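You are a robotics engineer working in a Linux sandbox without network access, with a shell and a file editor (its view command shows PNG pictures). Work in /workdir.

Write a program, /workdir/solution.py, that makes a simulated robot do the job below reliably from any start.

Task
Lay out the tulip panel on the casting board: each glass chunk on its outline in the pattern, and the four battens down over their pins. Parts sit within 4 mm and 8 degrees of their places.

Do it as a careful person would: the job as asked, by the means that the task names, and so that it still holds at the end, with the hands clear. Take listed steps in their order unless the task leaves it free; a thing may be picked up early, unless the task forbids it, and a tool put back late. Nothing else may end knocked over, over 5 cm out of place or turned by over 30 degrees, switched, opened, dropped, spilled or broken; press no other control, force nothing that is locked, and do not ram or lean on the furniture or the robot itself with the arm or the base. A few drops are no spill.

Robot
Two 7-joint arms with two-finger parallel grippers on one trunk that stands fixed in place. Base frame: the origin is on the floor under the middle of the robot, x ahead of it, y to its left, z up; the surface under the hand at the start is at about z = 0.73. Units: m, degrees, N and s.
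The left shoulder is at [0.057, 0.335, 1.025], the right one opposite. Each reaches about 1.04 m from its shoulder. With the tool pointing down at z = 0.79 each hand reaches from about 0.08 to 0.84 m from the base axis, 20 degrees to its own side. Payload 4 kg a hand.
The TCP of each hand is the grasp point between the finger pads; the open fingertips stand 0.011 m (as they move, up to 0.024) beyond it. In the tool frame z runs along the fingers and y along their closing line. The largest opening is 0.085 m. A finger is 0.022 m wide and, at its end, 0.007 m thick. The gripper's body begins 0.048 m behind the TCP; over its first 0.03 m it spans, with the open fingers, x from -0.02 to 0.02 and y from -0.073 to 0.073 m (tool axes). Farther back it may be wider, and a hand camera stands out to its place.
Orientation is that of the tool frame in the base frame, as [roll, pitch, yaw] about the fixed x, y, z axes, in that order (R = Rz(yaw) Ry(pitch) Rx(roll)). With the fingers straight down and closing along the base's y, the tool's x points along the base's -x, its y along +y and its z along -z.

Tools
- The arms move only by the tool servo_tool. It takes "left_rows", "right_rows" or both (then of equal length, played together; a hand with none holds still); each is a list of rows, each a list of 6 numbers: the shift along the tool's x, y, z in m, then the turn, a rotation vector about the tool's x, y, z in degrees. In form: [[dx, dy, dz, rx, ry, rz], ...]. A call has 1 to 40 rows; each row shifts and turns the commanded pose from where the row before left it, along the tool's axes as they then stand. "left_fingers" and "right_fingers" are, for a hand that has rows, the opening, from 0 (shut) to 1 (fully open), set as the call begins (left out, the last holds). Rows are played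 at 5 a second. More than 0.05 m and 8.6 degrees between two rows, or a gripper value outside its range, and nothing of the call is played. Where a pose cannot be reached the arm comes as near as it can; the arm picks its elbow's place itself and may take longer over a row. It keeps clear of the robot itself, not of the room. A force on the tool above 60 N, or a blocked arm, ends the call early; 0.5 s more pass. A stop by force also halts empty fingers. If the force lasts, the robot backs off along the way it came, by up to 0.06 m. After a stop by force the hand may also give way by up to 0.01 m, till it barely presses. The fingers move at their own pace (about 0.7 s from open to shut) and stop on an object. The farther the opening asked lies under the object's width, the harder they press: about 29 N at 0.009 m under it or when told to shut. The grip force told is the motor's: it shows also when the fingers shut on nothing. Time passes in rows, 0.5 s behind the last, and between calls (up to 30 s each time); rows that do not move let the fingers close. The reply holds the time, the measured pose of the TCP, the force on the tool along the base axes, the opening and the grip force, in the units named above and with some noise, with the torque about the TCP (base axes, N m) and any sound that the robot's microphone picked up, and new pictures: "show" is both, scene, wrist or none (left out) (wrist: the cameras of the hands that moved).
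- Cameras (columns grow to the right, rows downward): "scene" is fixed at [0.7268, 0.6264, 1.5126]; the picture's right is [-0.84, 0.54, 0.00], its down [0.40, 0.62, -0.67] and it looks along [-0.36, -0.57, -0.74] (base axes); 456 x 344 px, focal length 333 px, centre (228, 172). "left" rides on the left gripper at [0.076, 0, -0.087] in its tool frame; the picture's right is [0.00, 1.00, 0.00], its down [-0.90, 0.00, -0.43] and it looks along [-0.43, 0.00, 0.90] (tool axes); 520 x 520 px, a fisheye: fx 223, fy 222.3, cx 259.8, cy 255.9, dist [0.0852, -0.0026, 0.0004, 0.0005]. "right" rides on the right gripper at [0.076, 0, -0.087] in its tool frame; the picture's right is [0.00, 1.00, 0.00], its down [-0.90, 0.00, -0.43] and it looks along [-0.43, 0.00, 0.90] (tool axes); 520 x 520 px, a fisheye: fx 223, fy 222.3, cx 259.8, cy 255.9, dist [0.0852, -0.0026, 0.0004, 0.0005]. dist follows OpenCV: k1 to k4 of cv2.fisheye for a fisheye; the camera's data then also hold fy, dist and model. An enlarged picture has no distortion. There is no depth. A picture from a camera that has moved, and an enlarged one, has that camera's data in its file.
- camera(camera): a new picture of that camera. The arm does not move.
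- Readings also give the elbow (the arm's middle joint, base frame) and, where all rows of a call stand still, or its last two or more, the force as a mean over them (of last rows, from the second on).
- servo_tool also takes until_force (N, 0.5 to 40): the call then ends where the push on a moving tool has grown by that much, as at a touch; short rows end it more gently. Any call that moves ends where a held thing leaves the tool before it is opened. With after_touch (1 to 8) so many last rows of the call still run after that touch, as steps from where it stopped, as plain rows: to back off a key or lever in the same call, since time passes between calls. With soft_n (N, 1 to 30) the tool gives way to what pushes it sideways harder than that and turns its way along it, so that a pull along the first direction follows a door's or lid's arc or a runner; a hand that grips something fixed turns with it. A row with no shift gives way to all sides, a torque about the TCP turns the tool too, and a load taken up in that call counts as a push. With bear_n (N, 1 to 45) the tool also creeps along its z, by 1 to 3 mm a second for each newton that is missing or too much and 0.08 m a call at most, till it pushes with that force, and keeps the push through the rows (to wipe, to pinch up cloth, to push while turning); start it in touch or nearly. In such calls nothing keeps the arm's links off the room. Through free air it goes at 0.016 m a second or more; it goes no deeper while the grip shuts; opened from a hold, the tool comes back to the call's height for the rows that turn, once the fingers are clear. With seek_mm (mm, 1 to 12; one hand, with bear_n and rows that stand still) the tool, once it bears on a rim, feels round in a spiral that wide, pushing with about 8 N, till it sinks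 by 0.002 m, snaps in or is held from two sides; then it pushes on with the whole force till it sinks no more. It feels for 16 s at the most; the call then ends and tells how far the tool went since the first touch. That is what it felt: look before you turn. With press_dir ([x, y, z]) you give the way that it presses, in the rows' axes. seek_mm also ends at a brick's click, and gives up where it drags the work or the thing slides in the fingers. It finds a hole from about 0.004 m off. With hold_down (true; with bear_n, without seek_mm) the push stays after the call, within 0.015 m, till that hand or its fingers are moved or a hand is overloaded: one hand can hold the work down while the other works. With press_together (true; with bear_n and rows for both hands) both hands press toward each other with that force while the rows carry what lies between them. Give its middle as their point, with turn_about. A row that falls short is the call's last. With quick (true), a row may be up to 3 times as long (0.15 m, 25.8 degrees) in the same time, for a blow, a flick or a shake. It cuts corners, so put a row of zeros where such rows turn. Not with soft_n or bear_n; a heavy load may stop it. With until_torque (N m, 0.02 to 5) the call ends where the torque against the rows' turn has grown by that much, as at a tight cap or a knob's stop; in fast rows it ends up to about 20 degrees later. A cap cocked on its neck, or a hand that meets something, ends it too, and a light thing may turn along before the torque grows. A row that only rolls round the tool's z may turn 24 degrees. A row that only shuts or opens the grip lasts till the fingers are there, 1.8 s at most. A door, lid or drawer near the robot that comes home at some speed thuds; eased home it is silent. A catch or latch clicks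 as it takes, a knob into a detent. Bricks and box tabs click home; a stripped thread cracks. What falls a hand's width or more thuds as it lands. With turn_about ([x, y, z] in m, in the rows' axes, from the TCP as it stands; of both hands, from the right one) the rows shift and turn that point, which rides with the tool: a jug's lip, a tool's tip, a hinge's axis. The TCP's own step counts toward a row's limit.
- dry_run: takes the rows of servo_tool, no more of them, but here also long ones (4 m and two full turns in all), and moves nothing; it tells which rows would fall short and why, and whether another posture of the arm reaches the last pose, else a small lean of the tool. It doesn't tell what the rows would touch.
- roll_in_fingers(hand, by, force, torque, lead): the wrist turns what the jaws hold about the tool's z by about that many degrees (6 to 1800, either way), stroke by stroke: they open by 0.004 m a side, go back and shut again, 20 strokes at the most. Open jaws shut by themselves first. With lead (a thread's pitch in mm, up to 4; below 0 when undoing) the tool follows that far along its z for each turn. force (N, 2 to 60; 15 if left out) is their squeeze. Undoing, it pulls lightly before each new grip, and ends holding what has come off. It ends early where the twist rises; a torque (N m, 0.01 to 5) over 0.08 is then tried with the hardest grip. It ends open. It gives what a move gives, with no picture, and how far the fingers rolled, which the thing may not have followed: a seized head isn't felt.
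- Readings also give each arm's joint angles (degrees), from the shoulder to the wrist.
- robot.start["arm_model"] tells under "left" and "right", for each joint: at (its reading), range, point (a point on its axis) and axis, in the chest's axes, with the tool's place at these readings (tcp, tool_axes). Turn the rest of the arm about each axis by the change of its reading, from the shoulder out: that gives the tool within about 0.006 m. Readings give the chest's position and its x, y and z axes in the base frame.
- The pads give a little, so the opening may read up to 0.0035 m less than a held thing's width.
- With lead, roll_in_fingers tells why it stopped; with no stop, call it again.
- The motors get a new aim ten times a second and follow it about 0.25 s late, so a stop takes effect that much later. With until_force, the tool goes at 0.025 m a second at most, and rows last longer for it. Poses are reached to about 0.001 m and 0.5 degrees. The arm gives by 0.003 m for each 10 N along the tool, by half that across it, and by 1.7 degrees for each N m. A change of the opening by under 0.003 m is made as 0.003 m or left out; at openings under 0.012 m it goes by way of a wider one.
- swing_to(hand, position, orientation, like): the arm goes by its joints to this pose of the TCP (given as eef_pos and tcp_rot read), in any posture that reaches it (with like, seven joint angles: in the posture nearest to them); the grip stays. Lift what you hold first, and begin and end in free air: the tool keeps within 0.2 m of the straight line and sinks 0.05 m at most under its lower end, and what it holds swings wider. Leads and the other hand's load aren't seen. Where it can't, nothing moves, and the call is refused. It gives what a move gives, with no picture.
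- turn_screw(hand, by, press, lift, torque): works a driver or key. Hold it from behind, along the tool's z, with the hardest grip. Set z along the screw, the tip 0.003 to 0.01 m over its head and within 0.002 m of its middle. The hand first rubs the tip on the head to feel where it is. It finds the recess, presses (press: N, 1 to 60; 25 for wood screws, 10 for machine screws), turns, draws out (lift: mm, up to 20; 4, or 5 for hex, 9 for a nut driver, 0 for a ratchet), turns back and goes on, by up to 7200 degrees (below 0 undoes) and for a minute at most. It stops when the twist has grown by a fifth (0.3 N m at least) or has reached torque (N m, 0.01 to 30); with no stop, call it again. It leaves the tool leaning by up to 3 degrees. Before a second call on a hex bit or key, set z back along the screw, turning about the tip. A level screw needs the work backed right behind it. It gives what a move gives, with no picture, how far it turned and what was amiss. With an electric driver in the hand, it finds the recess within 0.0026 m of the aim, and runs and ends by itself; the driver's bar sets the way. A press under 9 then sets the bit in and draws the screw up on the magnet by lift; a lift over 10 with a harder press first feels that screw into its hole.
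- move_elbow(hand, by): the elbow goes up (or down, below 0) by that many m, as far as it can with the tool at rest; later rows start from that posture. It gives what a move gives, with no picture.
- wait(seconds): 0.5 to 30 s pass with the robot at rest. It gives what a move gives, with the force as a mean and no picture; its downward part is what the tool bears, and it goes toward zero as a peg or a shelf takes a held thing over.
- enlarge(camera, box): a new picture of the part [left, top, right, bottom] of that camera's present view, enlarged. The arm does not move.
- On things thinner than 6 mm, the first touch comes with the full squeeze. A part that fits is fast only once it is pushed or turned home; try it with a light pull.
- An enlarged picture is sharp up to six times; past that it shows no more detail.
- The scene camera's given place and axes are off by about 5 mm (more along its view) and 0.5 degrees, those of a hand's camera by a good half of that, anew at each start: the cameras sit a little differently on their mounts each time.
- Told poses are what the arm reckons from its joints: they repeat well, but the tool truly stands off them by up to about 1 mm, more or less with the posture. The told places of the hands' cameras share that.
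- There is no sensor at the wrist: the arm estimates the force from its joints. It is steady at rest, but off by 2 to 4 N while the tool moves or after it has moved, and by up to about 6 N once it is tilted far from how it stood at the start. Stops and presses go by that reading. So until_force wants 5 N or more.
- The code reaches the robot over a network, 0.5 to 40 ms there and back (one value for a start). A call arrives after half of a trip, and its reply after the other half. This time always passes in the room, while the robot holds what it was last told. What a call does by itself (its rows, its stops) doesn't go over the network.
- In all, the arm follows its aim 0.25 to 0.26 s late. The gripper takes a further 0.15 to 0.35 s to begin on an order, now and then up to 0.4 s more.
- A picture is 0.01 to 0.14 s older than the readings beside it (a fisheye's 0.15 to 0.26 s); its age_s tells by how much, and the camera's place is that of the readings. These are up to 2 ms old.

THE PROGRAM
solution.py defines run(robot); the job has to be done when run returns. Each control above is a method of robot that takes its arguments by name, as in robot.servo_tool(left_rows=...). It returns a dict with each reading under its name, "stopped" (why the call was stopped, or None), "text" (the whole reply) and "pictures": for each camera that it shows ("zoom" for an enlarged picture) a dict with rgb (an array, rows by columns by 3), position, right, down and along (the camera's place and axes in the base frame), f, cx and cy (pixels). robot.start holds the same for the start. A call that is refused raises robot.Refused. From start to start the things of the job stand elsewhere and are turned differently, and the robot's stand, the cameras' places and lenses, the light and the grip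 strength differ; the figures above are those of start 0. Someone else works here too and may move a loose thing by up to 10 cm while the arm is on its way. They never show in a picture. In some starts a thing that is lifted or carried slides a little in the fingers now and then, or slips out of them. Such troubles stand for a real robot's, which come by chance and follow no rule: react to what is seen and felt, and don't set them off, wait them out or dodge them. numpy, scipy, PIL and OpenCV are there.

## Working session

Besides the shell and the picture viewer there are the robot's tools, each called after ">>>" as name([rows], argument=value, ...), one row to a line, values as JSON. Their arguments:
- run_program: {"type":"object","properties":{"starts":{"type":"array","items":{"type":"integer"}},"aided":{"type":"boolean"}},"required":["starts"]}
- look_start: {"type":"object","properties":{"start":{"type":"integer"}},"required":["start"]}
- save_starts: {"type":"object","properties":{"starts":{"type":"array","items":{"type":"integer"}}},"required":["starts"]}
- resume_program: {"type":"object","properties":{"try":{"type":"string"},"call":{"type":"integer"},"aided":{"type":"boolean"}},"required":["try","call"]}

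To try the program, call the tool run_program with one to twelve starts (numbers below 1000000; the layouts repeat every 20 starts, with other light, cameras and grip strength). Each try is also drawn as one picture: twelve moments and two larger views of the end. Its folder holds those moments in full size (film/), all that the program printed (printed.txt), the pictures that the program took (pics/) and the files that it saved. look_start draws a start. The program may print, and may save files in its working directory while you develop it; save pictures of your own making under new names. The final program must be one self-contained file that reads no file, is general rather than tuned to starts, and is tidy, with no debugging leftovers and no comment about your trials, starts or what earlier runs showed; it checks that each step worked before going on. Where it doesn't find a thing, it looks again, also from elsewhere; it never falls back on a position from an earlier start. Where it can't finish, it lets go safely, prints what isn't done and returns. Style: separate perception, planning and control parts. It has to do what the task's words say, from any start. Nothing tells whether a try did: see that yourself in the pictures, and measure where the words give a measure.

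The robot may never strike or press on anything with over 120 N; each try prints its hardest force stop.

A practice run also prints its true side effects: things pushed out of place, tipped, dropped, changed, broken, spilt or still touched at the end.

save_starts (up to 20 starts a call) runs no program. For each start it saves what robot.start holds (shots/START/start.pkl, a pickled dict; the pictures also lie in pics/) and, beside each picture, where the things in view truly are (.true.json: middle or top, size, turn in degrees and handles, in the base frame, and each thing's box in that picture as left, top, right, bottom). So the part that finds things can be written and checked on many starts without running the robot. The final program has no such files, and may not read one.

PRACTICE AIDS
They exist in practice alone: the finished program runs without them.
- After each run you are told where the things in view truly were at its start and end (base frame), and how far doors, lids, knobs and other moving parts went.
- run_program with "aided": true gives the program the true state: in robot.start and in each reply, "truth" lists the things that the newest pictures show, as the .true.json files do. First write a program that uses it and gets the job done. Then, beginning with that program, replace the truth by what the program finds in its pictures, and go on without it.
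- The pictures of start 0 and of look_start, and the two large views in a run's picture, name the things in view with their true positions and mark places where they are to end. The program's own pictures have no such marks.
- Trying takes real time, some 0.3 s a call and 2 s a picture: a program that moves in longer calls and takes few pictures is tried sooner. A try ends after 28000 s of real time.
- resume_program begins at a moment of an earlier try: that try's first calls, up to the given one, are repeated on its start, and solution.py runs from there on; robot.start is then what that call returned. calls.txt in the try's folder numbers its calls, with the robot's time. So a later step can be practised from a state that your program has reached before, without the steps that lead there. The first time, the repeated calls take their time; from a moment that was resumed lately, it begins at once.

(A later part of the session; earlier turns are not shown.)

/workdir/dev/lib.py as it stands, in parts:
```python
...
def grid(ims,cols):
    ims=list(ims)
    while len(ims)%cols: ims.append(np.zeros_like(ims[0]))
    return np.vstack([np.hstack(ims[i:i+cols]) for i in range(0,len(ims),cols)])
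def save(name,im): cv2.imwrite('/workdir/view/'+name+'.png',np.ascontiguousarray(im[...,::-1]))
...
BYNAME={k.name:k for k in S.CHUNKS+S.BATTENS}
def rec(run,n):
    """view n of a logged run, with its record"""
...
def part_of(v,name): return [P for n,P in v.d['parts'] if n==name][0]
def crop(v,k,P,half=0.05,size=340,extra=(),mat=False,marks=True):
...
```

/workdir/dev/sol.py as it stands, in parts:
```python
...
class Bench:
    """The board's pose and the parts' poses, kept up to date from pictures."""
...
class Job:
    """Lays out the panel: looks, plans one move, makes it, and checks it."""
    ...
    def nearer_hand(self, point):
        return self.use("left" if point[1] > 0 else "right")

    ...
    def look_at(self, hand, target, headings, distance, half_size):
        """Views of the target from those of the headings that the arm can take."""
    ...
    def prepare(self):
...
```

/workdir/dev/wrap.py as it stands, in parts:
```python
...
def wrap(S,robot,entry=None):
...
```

View /workdir/view/a.png

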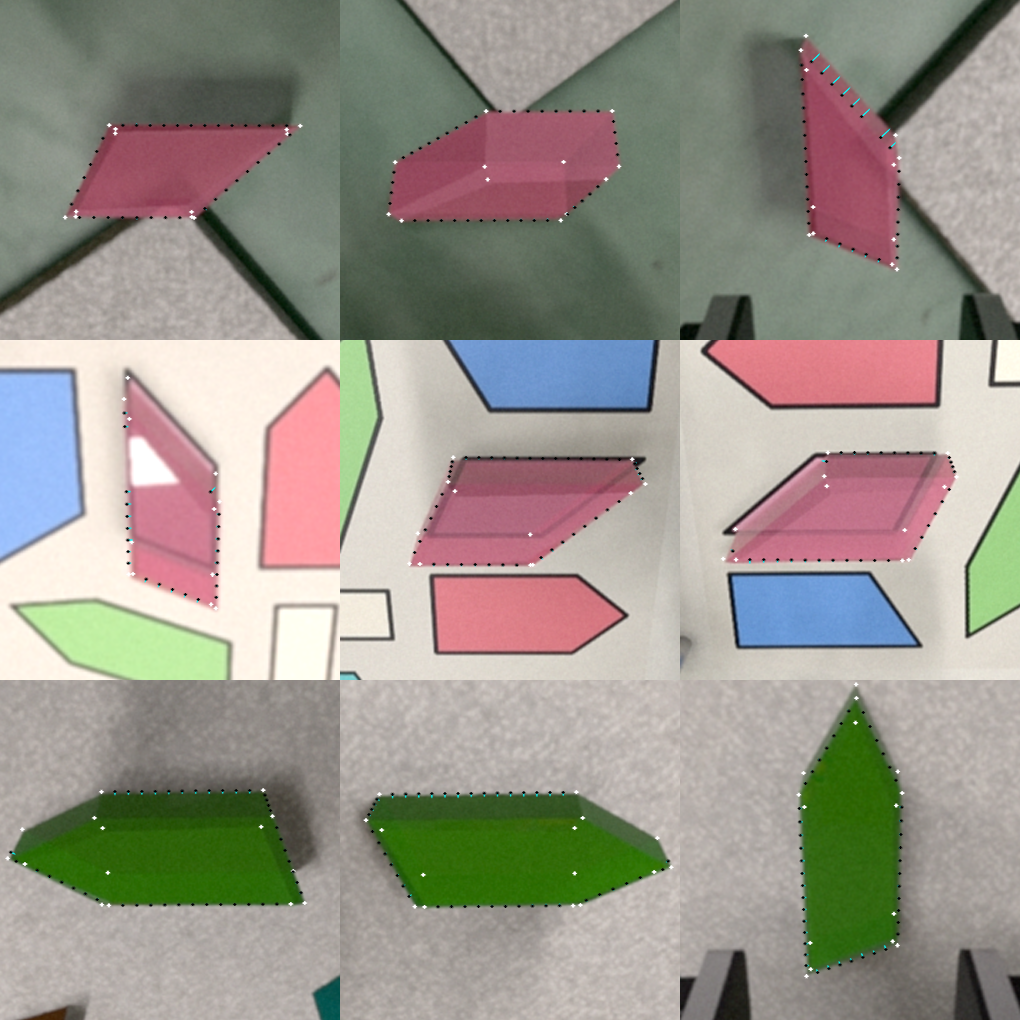

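```bash
cd /workdir; grep -n "brown" runs/011_start1/log.txt | cut -c1-140 | head -24; grep -c . runs/011_start1/log.txt; grep "find.*t[1-9][0-9]*/0" runs/011_start*/log.txt | grep -v " 0\.[0-2]" | cut -c6-140 | head -20
```

```text
4:   73 r  37 c15    find brown chunk v5,6,7 0.17 at[ 534 -345  752] t91/0 err[  54.1 -543.3    2.7] y-172
19:  176 r  98 c30    find brown chunk v12,13,14 0.58 at[487 199 749] t1/0 err[ 0.1 -1.1 -2.1] y1
103:  627 r 491 c179 LAY brown chunk 1
104:  639 r 500 c183   find brown chunk v62,63 0.52 at[486 199 749] t2/0 err[-0.4 -0.6 -2.3] y0
106:  649 r 508 c185   confirm brown chunk v64 0.60 moved [-0.1 -0.6  0. ] at[486 199 749] t2/0 err[-0.5 -1.3 -2.3] y1 
111:  672 r 528 c195   confirm brown chunk v66 0.36 moved [-0.9  2.9  0. ] at[422  68 759] t0/0 err[-0.2  1.4 -0.3] y0 home 3.4 0.2
112:  672 r 528 c195 LAY brown chunk 2
113:  683 r 537 c199   find brown chunk v67,68 0.33 at[421  59 756] t80/0 err[-1.7 -0.5 -3.3] y-180
123:  700 r 550 c205   find brown chunk v69,70,71 0.40 at[ 546 -176  759] t0/0 err[ 119.6 -239.9   -0. ] y-89
125:  722 r 571 c213   find brown chunk v72,73 0.20 at[ 594 -191  739] t115/0 err[ 166.8 -254.3  -19.6] y-90
133:  742 r 586 c219   find brown chunk v74,75,76 0.60 at[424  60 756] t84/0 err[ 1.  -7.  -2.5] y0
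134:  765 r 608 c224   find brown chunk v77,78 0.25 at[422  67 757] t2/0 err[-0.6 -0.2 -2.2] y0
135:  765 r 608 c224   TROUBLE study the brown chunk could not be measured
166: 1029 r 753 c258 LAY brown chunk 3
176: 1045 r 768 c264   find brown chunk v92,93,94 0.40 at[ 551 -176  759] t0/0 err[ 124.2 -239.2   -0. ] y-90
177: 1060 r 786 c269   find brown chunk v95,96 0.19 at[ 591 -189  743] t114/0 err[ 164.5 -251.8  -15.2] y-88
185: 1075 r 801 c275   find brown chunk v97,98,99 0.51 at[426  59 759] t180/0 err[3.6 0.1 0. ] y179
186: 1090 r 819 c280   find brown chunk v100,101 0.34 at[423  67 756] t80/0 err[-0.1 -0.3 -3.5] y0
196: 1107 r 838 c286   find brown chunk v102,103,104 0.36 at[ 556 -176  759] t0/0 err[ 129.  -240.1   -0. ] y-88
197: 1120 r 854 c291   find brown chunk v105,106 0.19 at[ 592 -189  743] t114/0 err[ 165.  -252.2  -15.2] y-88
198: 1120 r 854 c291   TROUBLE study the brown chunk could not be measured
200: 1120 r 854 c291 LAY brown chunk 4
208: 1132 r 866 c297   find brown chunk v107,108,109 0.46 at[425  61 759] t0/0 err[ 2.6 -5.5 -0. ] y2
209: 1146 r 882 c302   find brown chunk v110,111 0.34 at[423  67 756] t80/0 err[ 0.2  0.3 -3.6] y0
609
011_start0/log.txt:  187 r 108 c31    find brown chunk v12,13,14 0.59 at[387 170 749] t11/0 err[-2.4 -0.  -2.2] y-1
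011_start0/log.txt:  432 r 326 c108   find yellow chunk v37,38 0.68 at[447 195 750] t119/0 err[ 0.5 -0.1 -0.7] y4
011_start0/log.txt:  623 r 485 c166   find teal chunk v55,56 0.84 at[523 247 752] t1/0 err[-0.7 -0.3  1.1] y-1
011_start0/log.txt: 3354 r2316 c735   find yellow chunk v270,271 0.68 at[ 484 -163  761] t3/0 err[ 0.7 -0.2  1.9] y-2
011_start1/log.txt:  153 r  98 c30    find orange chunk v12,13,14 0.84 at[374 196 748] t1/0 err[-0.7 -1.7 -2.6] y0
011_start1/log.txt:  156 r  98 c30    find red chunk v12,13,14 0.81 at[381 327 749] t1/0 err[-1.3 -0.6 -2.5] y0
011_start1/log.txt:  160 r  98 c30    find blue chunk v12,13,14 0.81 at[593 198 750] t2/0 err[ 0.8 -0.7 -1.5] y0
011_start1/log.txt:  169 r  98 c30    find green chunk v12,13,14 0.82 at[466 400 749] t1/0 err[-0.7  0.7 -2. ] y-1
011_start1/log.txt:  180 r  98 c30    find purple chunk v12,13,14 0.83 at[383 392 749] t2/0 err[-1.2  0.4 -2.4] y1
011_start1/log.txt:  259 r 180 c50    find pink chunk v20,21 0.61 at[526  41 757] t3/0 err[-0.6 -0.9 -1.9] y0
011_start1/log.txt:  273 r 190 c54    find pink chunk v22,23 0.59 at[526  41 757] t3/0 err[-0.6 -0.8 -2.1] y0
011_start1/log.txt:  311 r 224 c70    find orange chunk v27,28 0.83 at[374 197 749] t2/0 err[-0.8 -0.6 -1.7] y0
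011_start1/log.txt:  353 r 261 c86    find red chunk v32,33 0.85 at[382 327 749] t1/0 err[-0.3 -0.  -2.1] y0
011_start1/log.txt:  536 r 423 c151   find green chunk v52,53 0.76 at[466 399 750] t1/0 err[-0.1  0.3 -1.5] y-0
011_start1/log.txt:  639 r 500 c183   find brown chunk v62,63 0.52 at[486 199 749] t2/0 err[-0.4 -0.6 -2.3] y0
011_start1/log.txt:  683 r 537 c199   find brown chunk v67,68 0.33 at[421  59 756] t80/0 err[-1.7 -0.5 -3.3] y-180
011_start1/log.txt:  742 r 586 c219   find brown chunk v74,75,76 0.60 at[424  60 756] t84/0 err[ 1.  -7.  -2.5] y0
011_start1/log.txt: 1029 r 753 c258   find green chunk v90,91 0.73 at[468  51 758] t1/0 err[-0.8 -0.3 -1.3] y0
011_start1/log.txt: 1090 r 819 c280   find brown chunk v100,101 0.34 at[423  67 756] t80/0 err[-0.1 -0.3 -3.5] y0
011_start1/log.txt: 2385 r1610 c476   find brown chunk v174,175,176 0.42 at[426  52 759] t180/0 err[  3.9 -11.1  -0. ] y-1
```

```bash
cd /workdir; grep "calibrated\|  board" runs/011_start1/log.txt | cut -c1-150 | head -8; grep lowered runs/011_start1/log.txt | cut -c17-50 | head -6; cat > dev/t1.py <<'EOF'
from lib import *
ims=[]
def home(v,k): return v.d['board']@k.places[0]
for R,nm,n in (('011_start1','brown chunk',67),('011_start1','brown chunk',68),('011_start1','brown chunk',62),('011_start0','yellow chunk',37),('011_start0','short batten',109),('011_start0','short batten',110)):
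    v=rec(R,n); k=BYNAME[nm]; P=part_of(v,nm); h=0.11 if k.is_batten else 0.055
    ims+=[crop(v,k,P,h,255,marks=False),crop(v,k,P,h,255,mat=True,marks=False)]
save('a',grid(ims,4))
EOF
cd dev; python t1.py
```

```text
   30 r  23 c9   calibrated right [ 0.4 -2.   6.6] [-0.42, 0.16, -0.05] [1.03, 1.0, 0.97] [491.4  -3.7 748.3] y-89.01 err[ 0.4 -0.7]
  129 r  84 c24  calibrated left [-1.   0.5  4.2] [-0.16, 0.08, -0.42] [1.03, 1.0, 0.97] [490.6  -3.5 748.2] y-88.92 err[-0.4 -0.5]
  234 r 162 c41    board v18 [492.2  -4.7 748.8] y-88.33 err[ 1.2 -1.7]
  245 r 171 c46    board v19 [491.2  -4.4 747.7] y-88.92 err[ 0.2 -1.4]
  288 r 206 c61    board v25 [492.   -4.  748.3] y-88.82 err[ 1. -1.]
  298 r 215 c66    board v26 [491.4  -4.6 747.7] y-88.89 err[ 0.4 -1.6]
  333 r 242 c77    board v30 [490.9  -4.8 747.6] y-88.71 err[-0.1 -1.8]
  343 r 252 c82    board v31 [490.9  -4.5 747.3] y-88.82 err[-0.1 -1.5]
   lowered [ 0.6 -0.3 -0.2] [ 0.  
   lowered [ 0.4 -0.1 -1.9] [-0.2 
   lowered [ 0.4 -0.1  0.8] [ 0.  
   lowered [ 0.3 -0.3 -2. ] [-0.2 
   lowered [ 0.7 -0.4  0.4] [-0.  
   lowered [ 1.3  0.2 -1.3] [ 0.  
```

View /workdir/view/a.png

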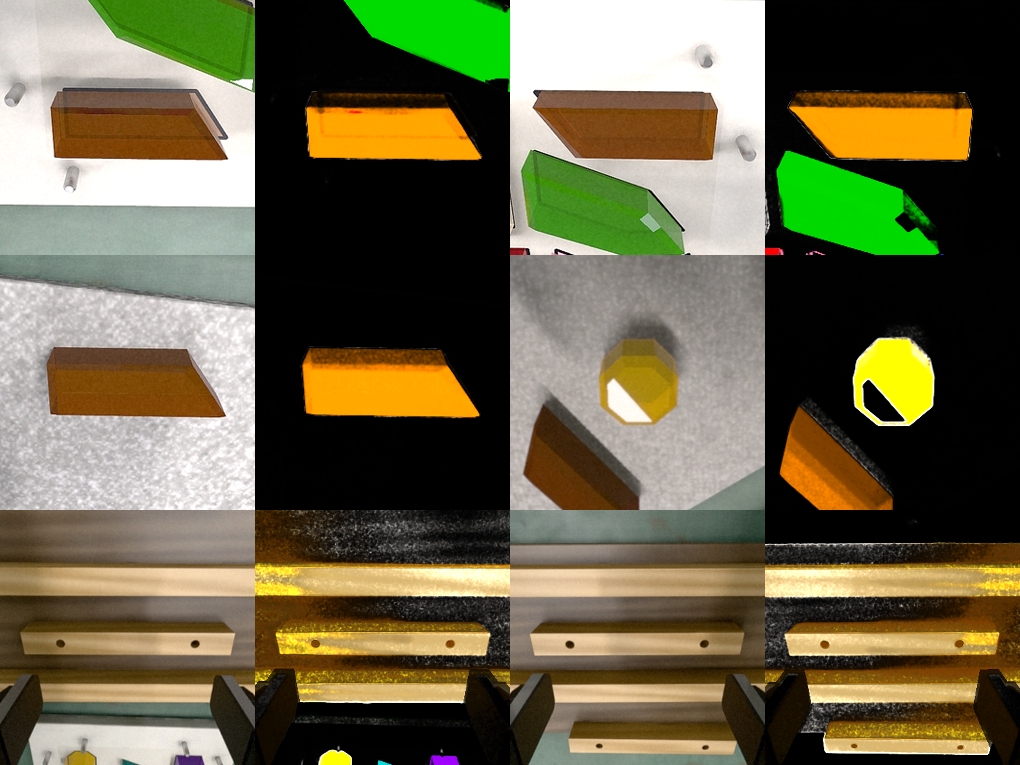

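```bash
cd /workdir; cat > solution.py <<'EOF'
import sys,time
sys.path[:0]=['/workdir/dev']
import numpy as np
import sol as S, wrap
def collect(robot):
    S.Bench.revise=lambda *a:None
    T=robot.start['truth']
    if isinstance(T,dict): T=[t for v in T.values() for t in v]
    T=list({(t['name'],tuple(t['centre'])):t for t in T}.values())
    KIND={k.colour+' glass chunk':k for k in S.CHUNKS}; KIND.update({k.name:k for k in S.BATTENS})
    job=S.Job(robot); job.prepare()
    for t in sorted([t for t in T if t['name'] in KIND],key=lambda t:-t['centre'][1]):
        k=KIND[t['name']]; c=np.array(t['centre'])
        if not (t['tilt'] or c[2]<0.75 or k.colour in ('brown','cream','green','yellow') or np.random.rand()<0.4): continue
        a=np.radians(t['yaw'])+np.arctan2(k.lengthwise[1],k.lengthwise[0])
        V=job.look_at(job.nearer_hand(c),c,a+np.array([90,-90])*S.DEG,0.16+0.55*k.radius,140 if k.is_batten else 115)
        open('studies.txt','a').write(repr((k.name,[v.number for v in V],t['centre']))+'\n')
def run(robot): wrap.wrap(S,robot,collect)
EOF
```

```text
(no output)
```

>>> run_program(starts=[43,45,48,50,53,55], aided=true)

```text
start 43: the program crashed; ended at 88 s after 35 calls; force stops 0; side effects: none; picture: runs/015_start43/film.png
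truly, at the start (base frame, m): casting board middle [0.408, 0.029, 0.747], turned -177.0 degrees; long batten middle [0.423, -0.171, 0.752], turned 171.0 degrees; long batten middle [0.407, -0.269, 0.752], turned 171.0 degrees; short batten middle [0.415, -0.22, 0.752], turned 171.0 degrees; short batten middle [0.399, -0.319, 0.752], turned 171.0 degrees; red glass chunk middle [0.278, 0.378, 0.751], turned 82.0 degrees; pink glass chunk middle [0.475, 0.511, 0.743], turned 173.0 degrees; orange glass chunk middle [0.287, 0.253, 0.751], turned 125.0 degrees; cream glass chunk middle [0.278, 0.313, 0.751], turned -97.0 degrees; green glass chunk middle [0.374, 0.438, 0.751], turned 17.0 degrees; teal glass chunk middle [0.488, 0.345, 0.751], turned -35.0 degrees; yellow glass chunk middle [0.398, 0.354, 0.751], turned 17.0 degrees; blue glass chunk middle [0.488, 0.249, 0.751], turned -99.0 degrees; brown glass chunk middle [0.402, 0.273, 0.751], turned -121.0 degrees; purple glass chunk middle [0.281, 0.474, 0.751], turned -55.0 degrees; batten board middle [0.411, -0.245, 0.735], turned -99.0 degrees
truly, at the end (base frame, m): casting board middle [0.408, 0.029, 0.747], turned -177.0 degrees; long batten middle [0.423, -0.171, 0.752], turned 171.0 degrees; long batten middle [0.407, -0.269, 0.752], turned 171.0 degrees; short batten middle [0.415, -0.22, 0.752], turned 171.0 degrees; short batten middle [0.399, -0.319, 0.752], turned 171.0 degrees; red glass chunk middle [0.278, 0.378, 0.751], turned 82.0 degrees; pink glass chunk middle [0.475, 0.511, 0.743], turned 173.0 degrees; orange glass chunk middle [0.287, 0.253, 0.751], turned 125.0 degrees; cream glass chunk middle [0.278, 0.313, 0.751], turned -97.0 degrees; green glass chunk middle [0.374, 0.438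, 0.751], turned 17.0 degrees; teal glass chunk middle [0.488, 0.345, 0.751], turned -35.0 degrees; yellow glass chunk middle [0.398, 0.354, 0.751], turned 17.0 degrees; blue glass chunk middle [0.488, 0.249, 0.751], turned -99.0 degrees; brown glass chunk middle [0.402, 0.273, 0.751], turned -121.0 degrees; purple glass chunk middle [0.281, 0.474, 0.751], turned -55.0 degrees; felt board middle [0.383, 0.345, 0.735], turned -90.0 degrees
Traceback (most recent call last):
  File "solution.py", line 18, in run
    def run(robot): wrap.wrap(S,robot,collect)
                    ~~~~~~~~~^^^^^^^^^^^^^^^^^
  File "/workdir/dev/wrap.py", line 84, in wrap
    try: (entry or S.run)(R())
         ~~~~~~~~~~~~~~~~^^^^^
  File "solution.py", line 16, in collect
    V=job.look_at(job.nearer_hand(c),c,a+np.array([90,-90])*S.DEG,0.16+0.55*k.radius,140 if k.is_batten else 115)
  File "/workdir/dev/sol.py", line 1459, in look_at
    hand.travel(tool, FULL_OPENING)
    ~~~~~~~~~~~^^^^^^^^^^^^^^^^^^^^
  File "/workdir/dev/wrap.py", line 47, in g
    try: r=f(*a,**k)
           ~^^^^^^^^
  File "/workdir/dev/sol.py", line 1344, in travel
    self._swing(goal)
    ~~~~~~~~~~~^^^^^^
  File "/workdir/dev/sol.py", line 1354, in _swing
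    raise Trouble(f"the {self.name} hand can't reach that far")
sol.Trouble: the left hand can't reach that far

start 45: the program ran to its end; ended at 140 s after 70 calls; force stops 0; side effects: none; picture: runs/015_start45/film.png
truly, at the start (base frame, m): casting board middle [0.425, -0.089, 0.747], turned -172.0 degrees; long batten middle [0.433, -0.27, 0.752], turned -180.0 degrees; long batten middle [0.433, -0.37, 0.752], turned -180.0 degrees; short batten middle [0.433, -0.32, 0.752], turned -180.0 degrees; short batten middle [0.506, -0.458, 0.749], turned 16.0 degrees; red glass chunk middle [0.33, 0.264, 0.751], turned -61.0 degrees; pink glass chunk middle [0.548, 0.371, 0.751], turned -109.0 degrees; orange glass chunk middle [0.399, 0.089, 0.741], turned -92.0 degrees; cream glass chunk middle [0.36, 0.204, 0.751], turned -81.0 degrees; green glass chunk middle [0.388, 0.336, 0.751], turned 178.0 degrees; teal glass chunk middle [0.51, 0.229, 0.751], turned -28.0 degrees; yellow glass chunk middle [0.433, 0.245, 0.751], turned -78.0 degrees; blue glass chunk middle [0.538, 0.149, 0.751], turned -99.0 degrees; brown glass chunk middle [0.433, 0.149, 0.751], turned -174.0 degrees; purple glass chunk middle [0.303, 0.399, 0.744], turned 174.0 degrees; felt board middle [0.433, 0.245, 0.735], turned -90.0 degrees
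truly, at the end (base frame, m): casting board middle [0.425, -0.089, 0.747], turned -172.0 degrees; long batten middle [0.433, -0.27, 0.752], turned -180.0 degrees; long batten middle [0.433, -0.37, 0.752], turned -180.0 degrees; short batten middle [0.433, -0.32, 0.752], turned -180.0 degrees; short batten middle [0.506, -0.458, 0.749], turned 16.0 degrees; red glass chunk middle [0.33, 0.264, 0.751], turned -61.0 degrees; pink glass chunk middle [0.548, 0.371, 0.751], turned -109.0 degrees; orange glass chunk middle [0.399, 0.089, 0.741], turned -92.0 degrees; cream glass chunk middle [0.36, 0.204, 0.751], turned -81.0 degrees; green glass chunk middle [0.388, 0.336, 0.751], turned 178.0 degrees; teal glass chunk middle [0.51, 0.229, 0.751], turned -28.0 degrees; yellow glass chunk middle [0.433, 0.245, 0.751], turned -78.0 degrees; blue glass chunk middle [0.538, 0.149, 0.751], turned -99.0 degrees; brown glass chunk middle [0.433, 0.149, 0.751], turned -174.0 degrees; purple glass chunk middle [0.303, 0.399, 0.744], turned 174.0 degrees; batten board middle [0.433, -0.345, 0.735], turned -90.0 degrees

start 48: the program ran to its end; ended at 127 s after 61 calls; force stops 0; side effects: none; picture: runs/015_start48/film.png
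truly, at the start (base frame, m): casting board middle [0.521, -0.079, 0.747], turned 11.0 degrees; long batten middle [0.521, -0.271, 0.752], turned 178.0 degrees; long batten middle [0.517, -0.371, 0.752], turned 178.0 degrees; short batten middle [0.519, -0.321, 0.752], turned 178.0 degrees; short batten middle [0.509, -0.471, 0.74], turned 176.0 degrees; red glass chunk middle [0.412, 0.277, 0.751], turned 58.0 degrees; pink glass chunk middle [0.666, 0.35, 0.751], turned 46.0 degrees; orange glass chunk middle [0.437, 0.124, 0.751], turned 86.0 degrees; cream glass chunk middle [0.429, 0.206, 0.751], turned -94.0 degrees; green glass chunk middle [0.524, 0.369, 0.751], turned -110.0 degrees; teal glass chunk middle [0.637, 0.249, 0.751], turned -32.0 degrees; yellow glass chunk middle [0.502, 0.213, 0.751], turned 173.0 degrees; blue glass chunk middle [0.642, 0.152, 0.751], turned -96.0 degrees; brown glass chunk middle [0.567, 0.125, 0.751], turned 61.0 degrees; purple glass chunk middle [0.373, 0.381, 0.746], turned 1.0 degrees; felt board middle [0.532, 0.243, 0.735], turned -87.0 degrees
truly, at the end (base frame, m): casting board middle [0.521, -0.079, 0.747], turned 11.0 degrees; long batten middle [0.521, -0.271, 0.752], turned 178.0 degrees; long batten middle [0.517, -0.371, 0.752], turned 178.0 degrees; short batten middle [0.519, -0.321, 0.752], turned 178.0 degrees; short batten middle [0.509, -0.471, 0.74], turned 176.0 degrees; red glass chunk middle [0.412, 0.277, 0.751], turned 58.0 degrees; pink glass chunk middle [0.666, 0.35, 0.751], turned 46.0 degrees; orange glass chunk middle [0.437, 0.124, 0.751], turned 86.0 degrees; cream glass chunk middle [0.429, 0.206, 0.751], turned -94.0 degrees; green glass chunk middle [0.524, 0.369, 0.751],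 turned -110.0 degrees; teal glass chunk middle [0.637, 0.249, 0.751], turned -32.0 degrees; yellow glass chunk middle [0.502, 0.213, 0.751], turned 173.0 degrees; blue glass chunk middle [0.642, 0.152, 0.751], turned -96.0 degrees; brown glass chunk middle [0.567, 0.125, 0.751], turned 61.0 degrees; purple glass chunk middle [0.373, 0.381, 0.746], turned 1.0 degrees; batten board middle [0.518, -0.346, 0.735], turned -92.0 degrees

start 50: the program ran to its end; ended at 160 s after 75 calls; force stops 0; side effects: none; picture: runs/015_start50/film.png
truly, at the start (base frame, m): casting board middle [0.447, -0.169, 0.747], turned 12.0 degrees; long batten middle [0.447, -0.374, 0.752], turned 177.0 degrees; long batten middle [0.471, -0.483, 0.752], turned -179.0 degrees; short batten middle [0.444, -0.424, 0.752], turned 177.0 degrees; short batten middle [0.5, -0.567, 0.749], turned -166.0 degrees; red glass chunk middle [0.315, 0.175, 0.751], turned 83.0 degrees; pink glass chunk middle [0.587, 0.279, 0.746], turned -34.0 degrees; orange glass chunk middle [0.317, 0.046, 0.751], turned -79.0 degrees; cream glass chunk middle [0.316, 0.11, 0.751], turned -96.0 degrees; green glass chunk middle [0.484, 0.288, 0.749], turned 156.0 degrees; teal glass chunk middle [0.525, 0.145, 0.751], turned -34.0 degrees; yellow glass chunk middle [0.439, 0.145, 0.751], turned -146.0 degrees; blue glass chunk middle [0.527, 0.049, 0.751], turned -98.0 degrees; brown glass chunk middle [0.422, 0.047, 0.751], turned -173.0 degrees; purple glass chunk middle [0.287, 0.291, 0.747], turned -69.0 degrees; felt board middle [0.42, 0.144, 0.735], turned -89.0 degrees
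truly, at the end (base frame, m): casting board middle [0.447, -0.169, 0.747], turned 12.0 degrees; long batten middle [0.447, -0.374, 0.752], turned 177.0 degrees; long batten middle [0.471, -0.483, 0.752], turned -179.0 degrees; short batten middle [0.444, -0.424, 0.752], turned 177.0 degrees; short batten middle [0.5, -0.567, 0.749], turned -166.0 degrees; red glass chunk middle [0.315, 0.175, 0.751], turned 83.0 degrees; pink glass chunk middle [0.587, 0.279, 0.746], turned -34.0 degrees; orange glass chunk middle [0.317, 0.046, 0.751], turned -79.0 degrees; cream glass chunk middle [0.316, 0.11, 0.751], turned -96.0 degrees; green glass chunk middle [0.484, 0.288, 0.749], turned 156.0 degrees; teal glass chunk middle [0.525, 0.145, 0.751], turned -34.0 degrees; yellow glass chunk middle [0.439, 0.145, 0.751], turned -146.0 degrees; blue glass chunk middle [0.527, 0.049, 0.751], turned -98.0 degrees; brown glass chunk middle [0.422, 0.047, 0.751], turned -173.0 degrees; purple glass chunk middle [0.287, 0.291, 0.747], turned -69.0 degrees; batten board middle [0.443, -0.449, 0.735], turned -93.0 degrees

start 53: the program ran to its end; ended at 150 s after 72 calls; force stops 0; side effects: none; picture: runs/015_start53/film.png
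truly, at the start (base frame, m): casting board middle [0.554, -0.124, 0.747], turned 8.0 degrees; long batten middle [0.541, -0.309, 0.752], turned 178.0 degrees; long batten middle [0.538, -0.409, 0.752], turned 178.0 degrees; short batten middle [0.539, -0.359, 0.752], turned 178.0 degrees; short batten middle [0.617, -0.51, 0.74], turned -171.0 degrees; red glass chunk middle [0.452, 0.224, 0.751], turned -2.0 degrees; pink glass chunk middle [0.697, 0.301, 0.749], turned 125.0 degrees; orange glass chunk middle [0.412, 0.094, 0.751], turned 177.0 degrees; cream glass chunk middle [0.46, 0.154, 0.751], turned -91.0 degrees; green glass chunk middle [0.575, 0.321, 0.751], turned -8.0 degrees; teal glass chunk middle [0.638, 0.195, 0.751], turned -35.0 degrees; yellow glass chunk middle [0.522, 0.203, 0.751], turned 83.0 degrees; blue glass chunk middle [0.554, 0.045, 0.741], turned 102.0 degrees; brown glass chunk middle [0.533, 0.099, 0.751], turned -174.0 degrees; purple glass chunk middle [0.363, 0.292, 0.746], turned 77.0 degrees; felt board middle [0.533, 0.195, 0.735], turned -90.0 degrees
truly, at the end (base frame, m): casting board middle [0.554, -0.124, 0.747], turned 8.0 degrees; long batten middle [0.541, -0.309, 0.752], turned 178.0 degrees; long batten middle [0.538, -0.409, 0.752], turned 178.0 degrees; short batten middle [0.539, -0.359, 0.752], turned 178.0 degrees; short batten middle [0.617, -0.51, 0.74], turned -171.0 degrees; red glass chunk middle [0.452, 0.224, 0.751], turned -2.0 degrees; pink glass chunk middle [0.697, 0.301, 0.749], turned 125.0 degrees; orange glass chunk middle [0.412, 0.094, 0.751], turned 177.0 degrees; cream glass chunk middle [0.46, 0.154, 0.751], turned -91.0 degrees; green glass chunk middle [0.575, 0.321, 0.751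], turned -8.0 degrees; teal glass chunk middle [0.638, 0.195, 0.751], turned -35.0 degrees; yellow glass chunk middle [0.522, 0.203, 0.751], turned 83.0 degrees; blue glass chunk middle [0.554, 0.045, 0.741], turned 102.0 degrees; brown glass chunk middle [0.533, 0.099, 0.751], turned -174.0 degrees; purple glass chunk middle [0.363, 0.292, 0.746], turned 77.0 degrees; batten board middle [0.539, -0.384, 0.735], turned -92.0 degrees

start 55: the program ran to its end; ended at 137 s after 64 calls; force stops 0; side effects: none; picture: runs/015_start55/film.png
truly, at the start (base frame, m): casting board middle [0.476, -0.096, 0.747], turned 174.0 degrees; long batten middle [0.483, -0.27, 0.752], turned -180.0 degrees; long batten middle [0.483, -0.37, 0.752], turned -180.0 degrees; short batten middle [0.483, -0.32, 0.752], turned -180.0 degrees; short batten middle [0.504, -0.453, 0.75], turned -8.0 degrees; red glass chunk middle [0.378, 0.278, 0.751], turned 82.0 degrees; pink glass chunk middle [0.608, 0.385, 0.748], turned -132.0 degrees; orange glass chunk middle [0.378, 0.149, 0.751], turned -80.0 degrees; cream glass chunk middle [0.378, 0.213, 0.751], turned -97.0 degrees; green glass chunk middle [0.483, 0.342, 0.751], turned -158.0 degrees; teal glass chunk middle [0.587, 0.284, 0.751], turned 110.0 degrees; yellow glass chunk middle [0.491, 0.207, 0.751], turned -148.0 degrees; blue glass chunk middle [0.588, 0.149, 0.751], turned -99.0 degrees; brown glass chunk middle [0.472, 0.078, 0.741], turned 162.0 degrees; purple glass chunk middle [0.378, 0.342, 0.751], turned 5.0 degrees; batten board middle [0.483, -0.345, 0.735], turned -90.0 degrees
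truly, at the end (base frame, m): casting board middle [0.476, -0.096, 0.747], turned 174.0 degrees; long batten middle [0.483, -0.27, 0.752], turned -180.0 degrees; long batten middle [0.483, -0.37, 0.752], turned -180.0 degrees; short batten middle [0.483, -0.32, 0.752], turned -180.0 degrees; short batten middle [0.504, -0.453, 0.75], turned -8.0 degrees; red glass chunk middle [0.378, 0.278, 0.751], turned 82.0 degrees; pink glass chunk middle [0.608, 0.385, 0.748], turned -132.0 degrees; orange glass chunk middle [0.378, 0.149, 0.751], turned -80.0 degrees; cream glass chunk middle [0.378, 0.213, 0.751], turned -97.0 degrees; green glass chunk middle [0.483, 0.342, 0.751], turned -158.0 degrees; teal glass chunk middle [0.587, 0.284, 0.751], turned 110.0 degrees; yellow glass chunk middle [0.491, 0.207, 0.751], turned -148.0 degrees; blue glass chunk middle [0.588, 0.149, 0.751], turned -99.0 degrees; brown glass chunk middle [0.472, 0.078, 0.741], turned 162.0 degrees; purple glass chunk middle [0.378, 0.342, 0.751], turned 5.0 degrees; batten board middle [0.483, -0.345, 0.735], turned -90.0 degrees
```

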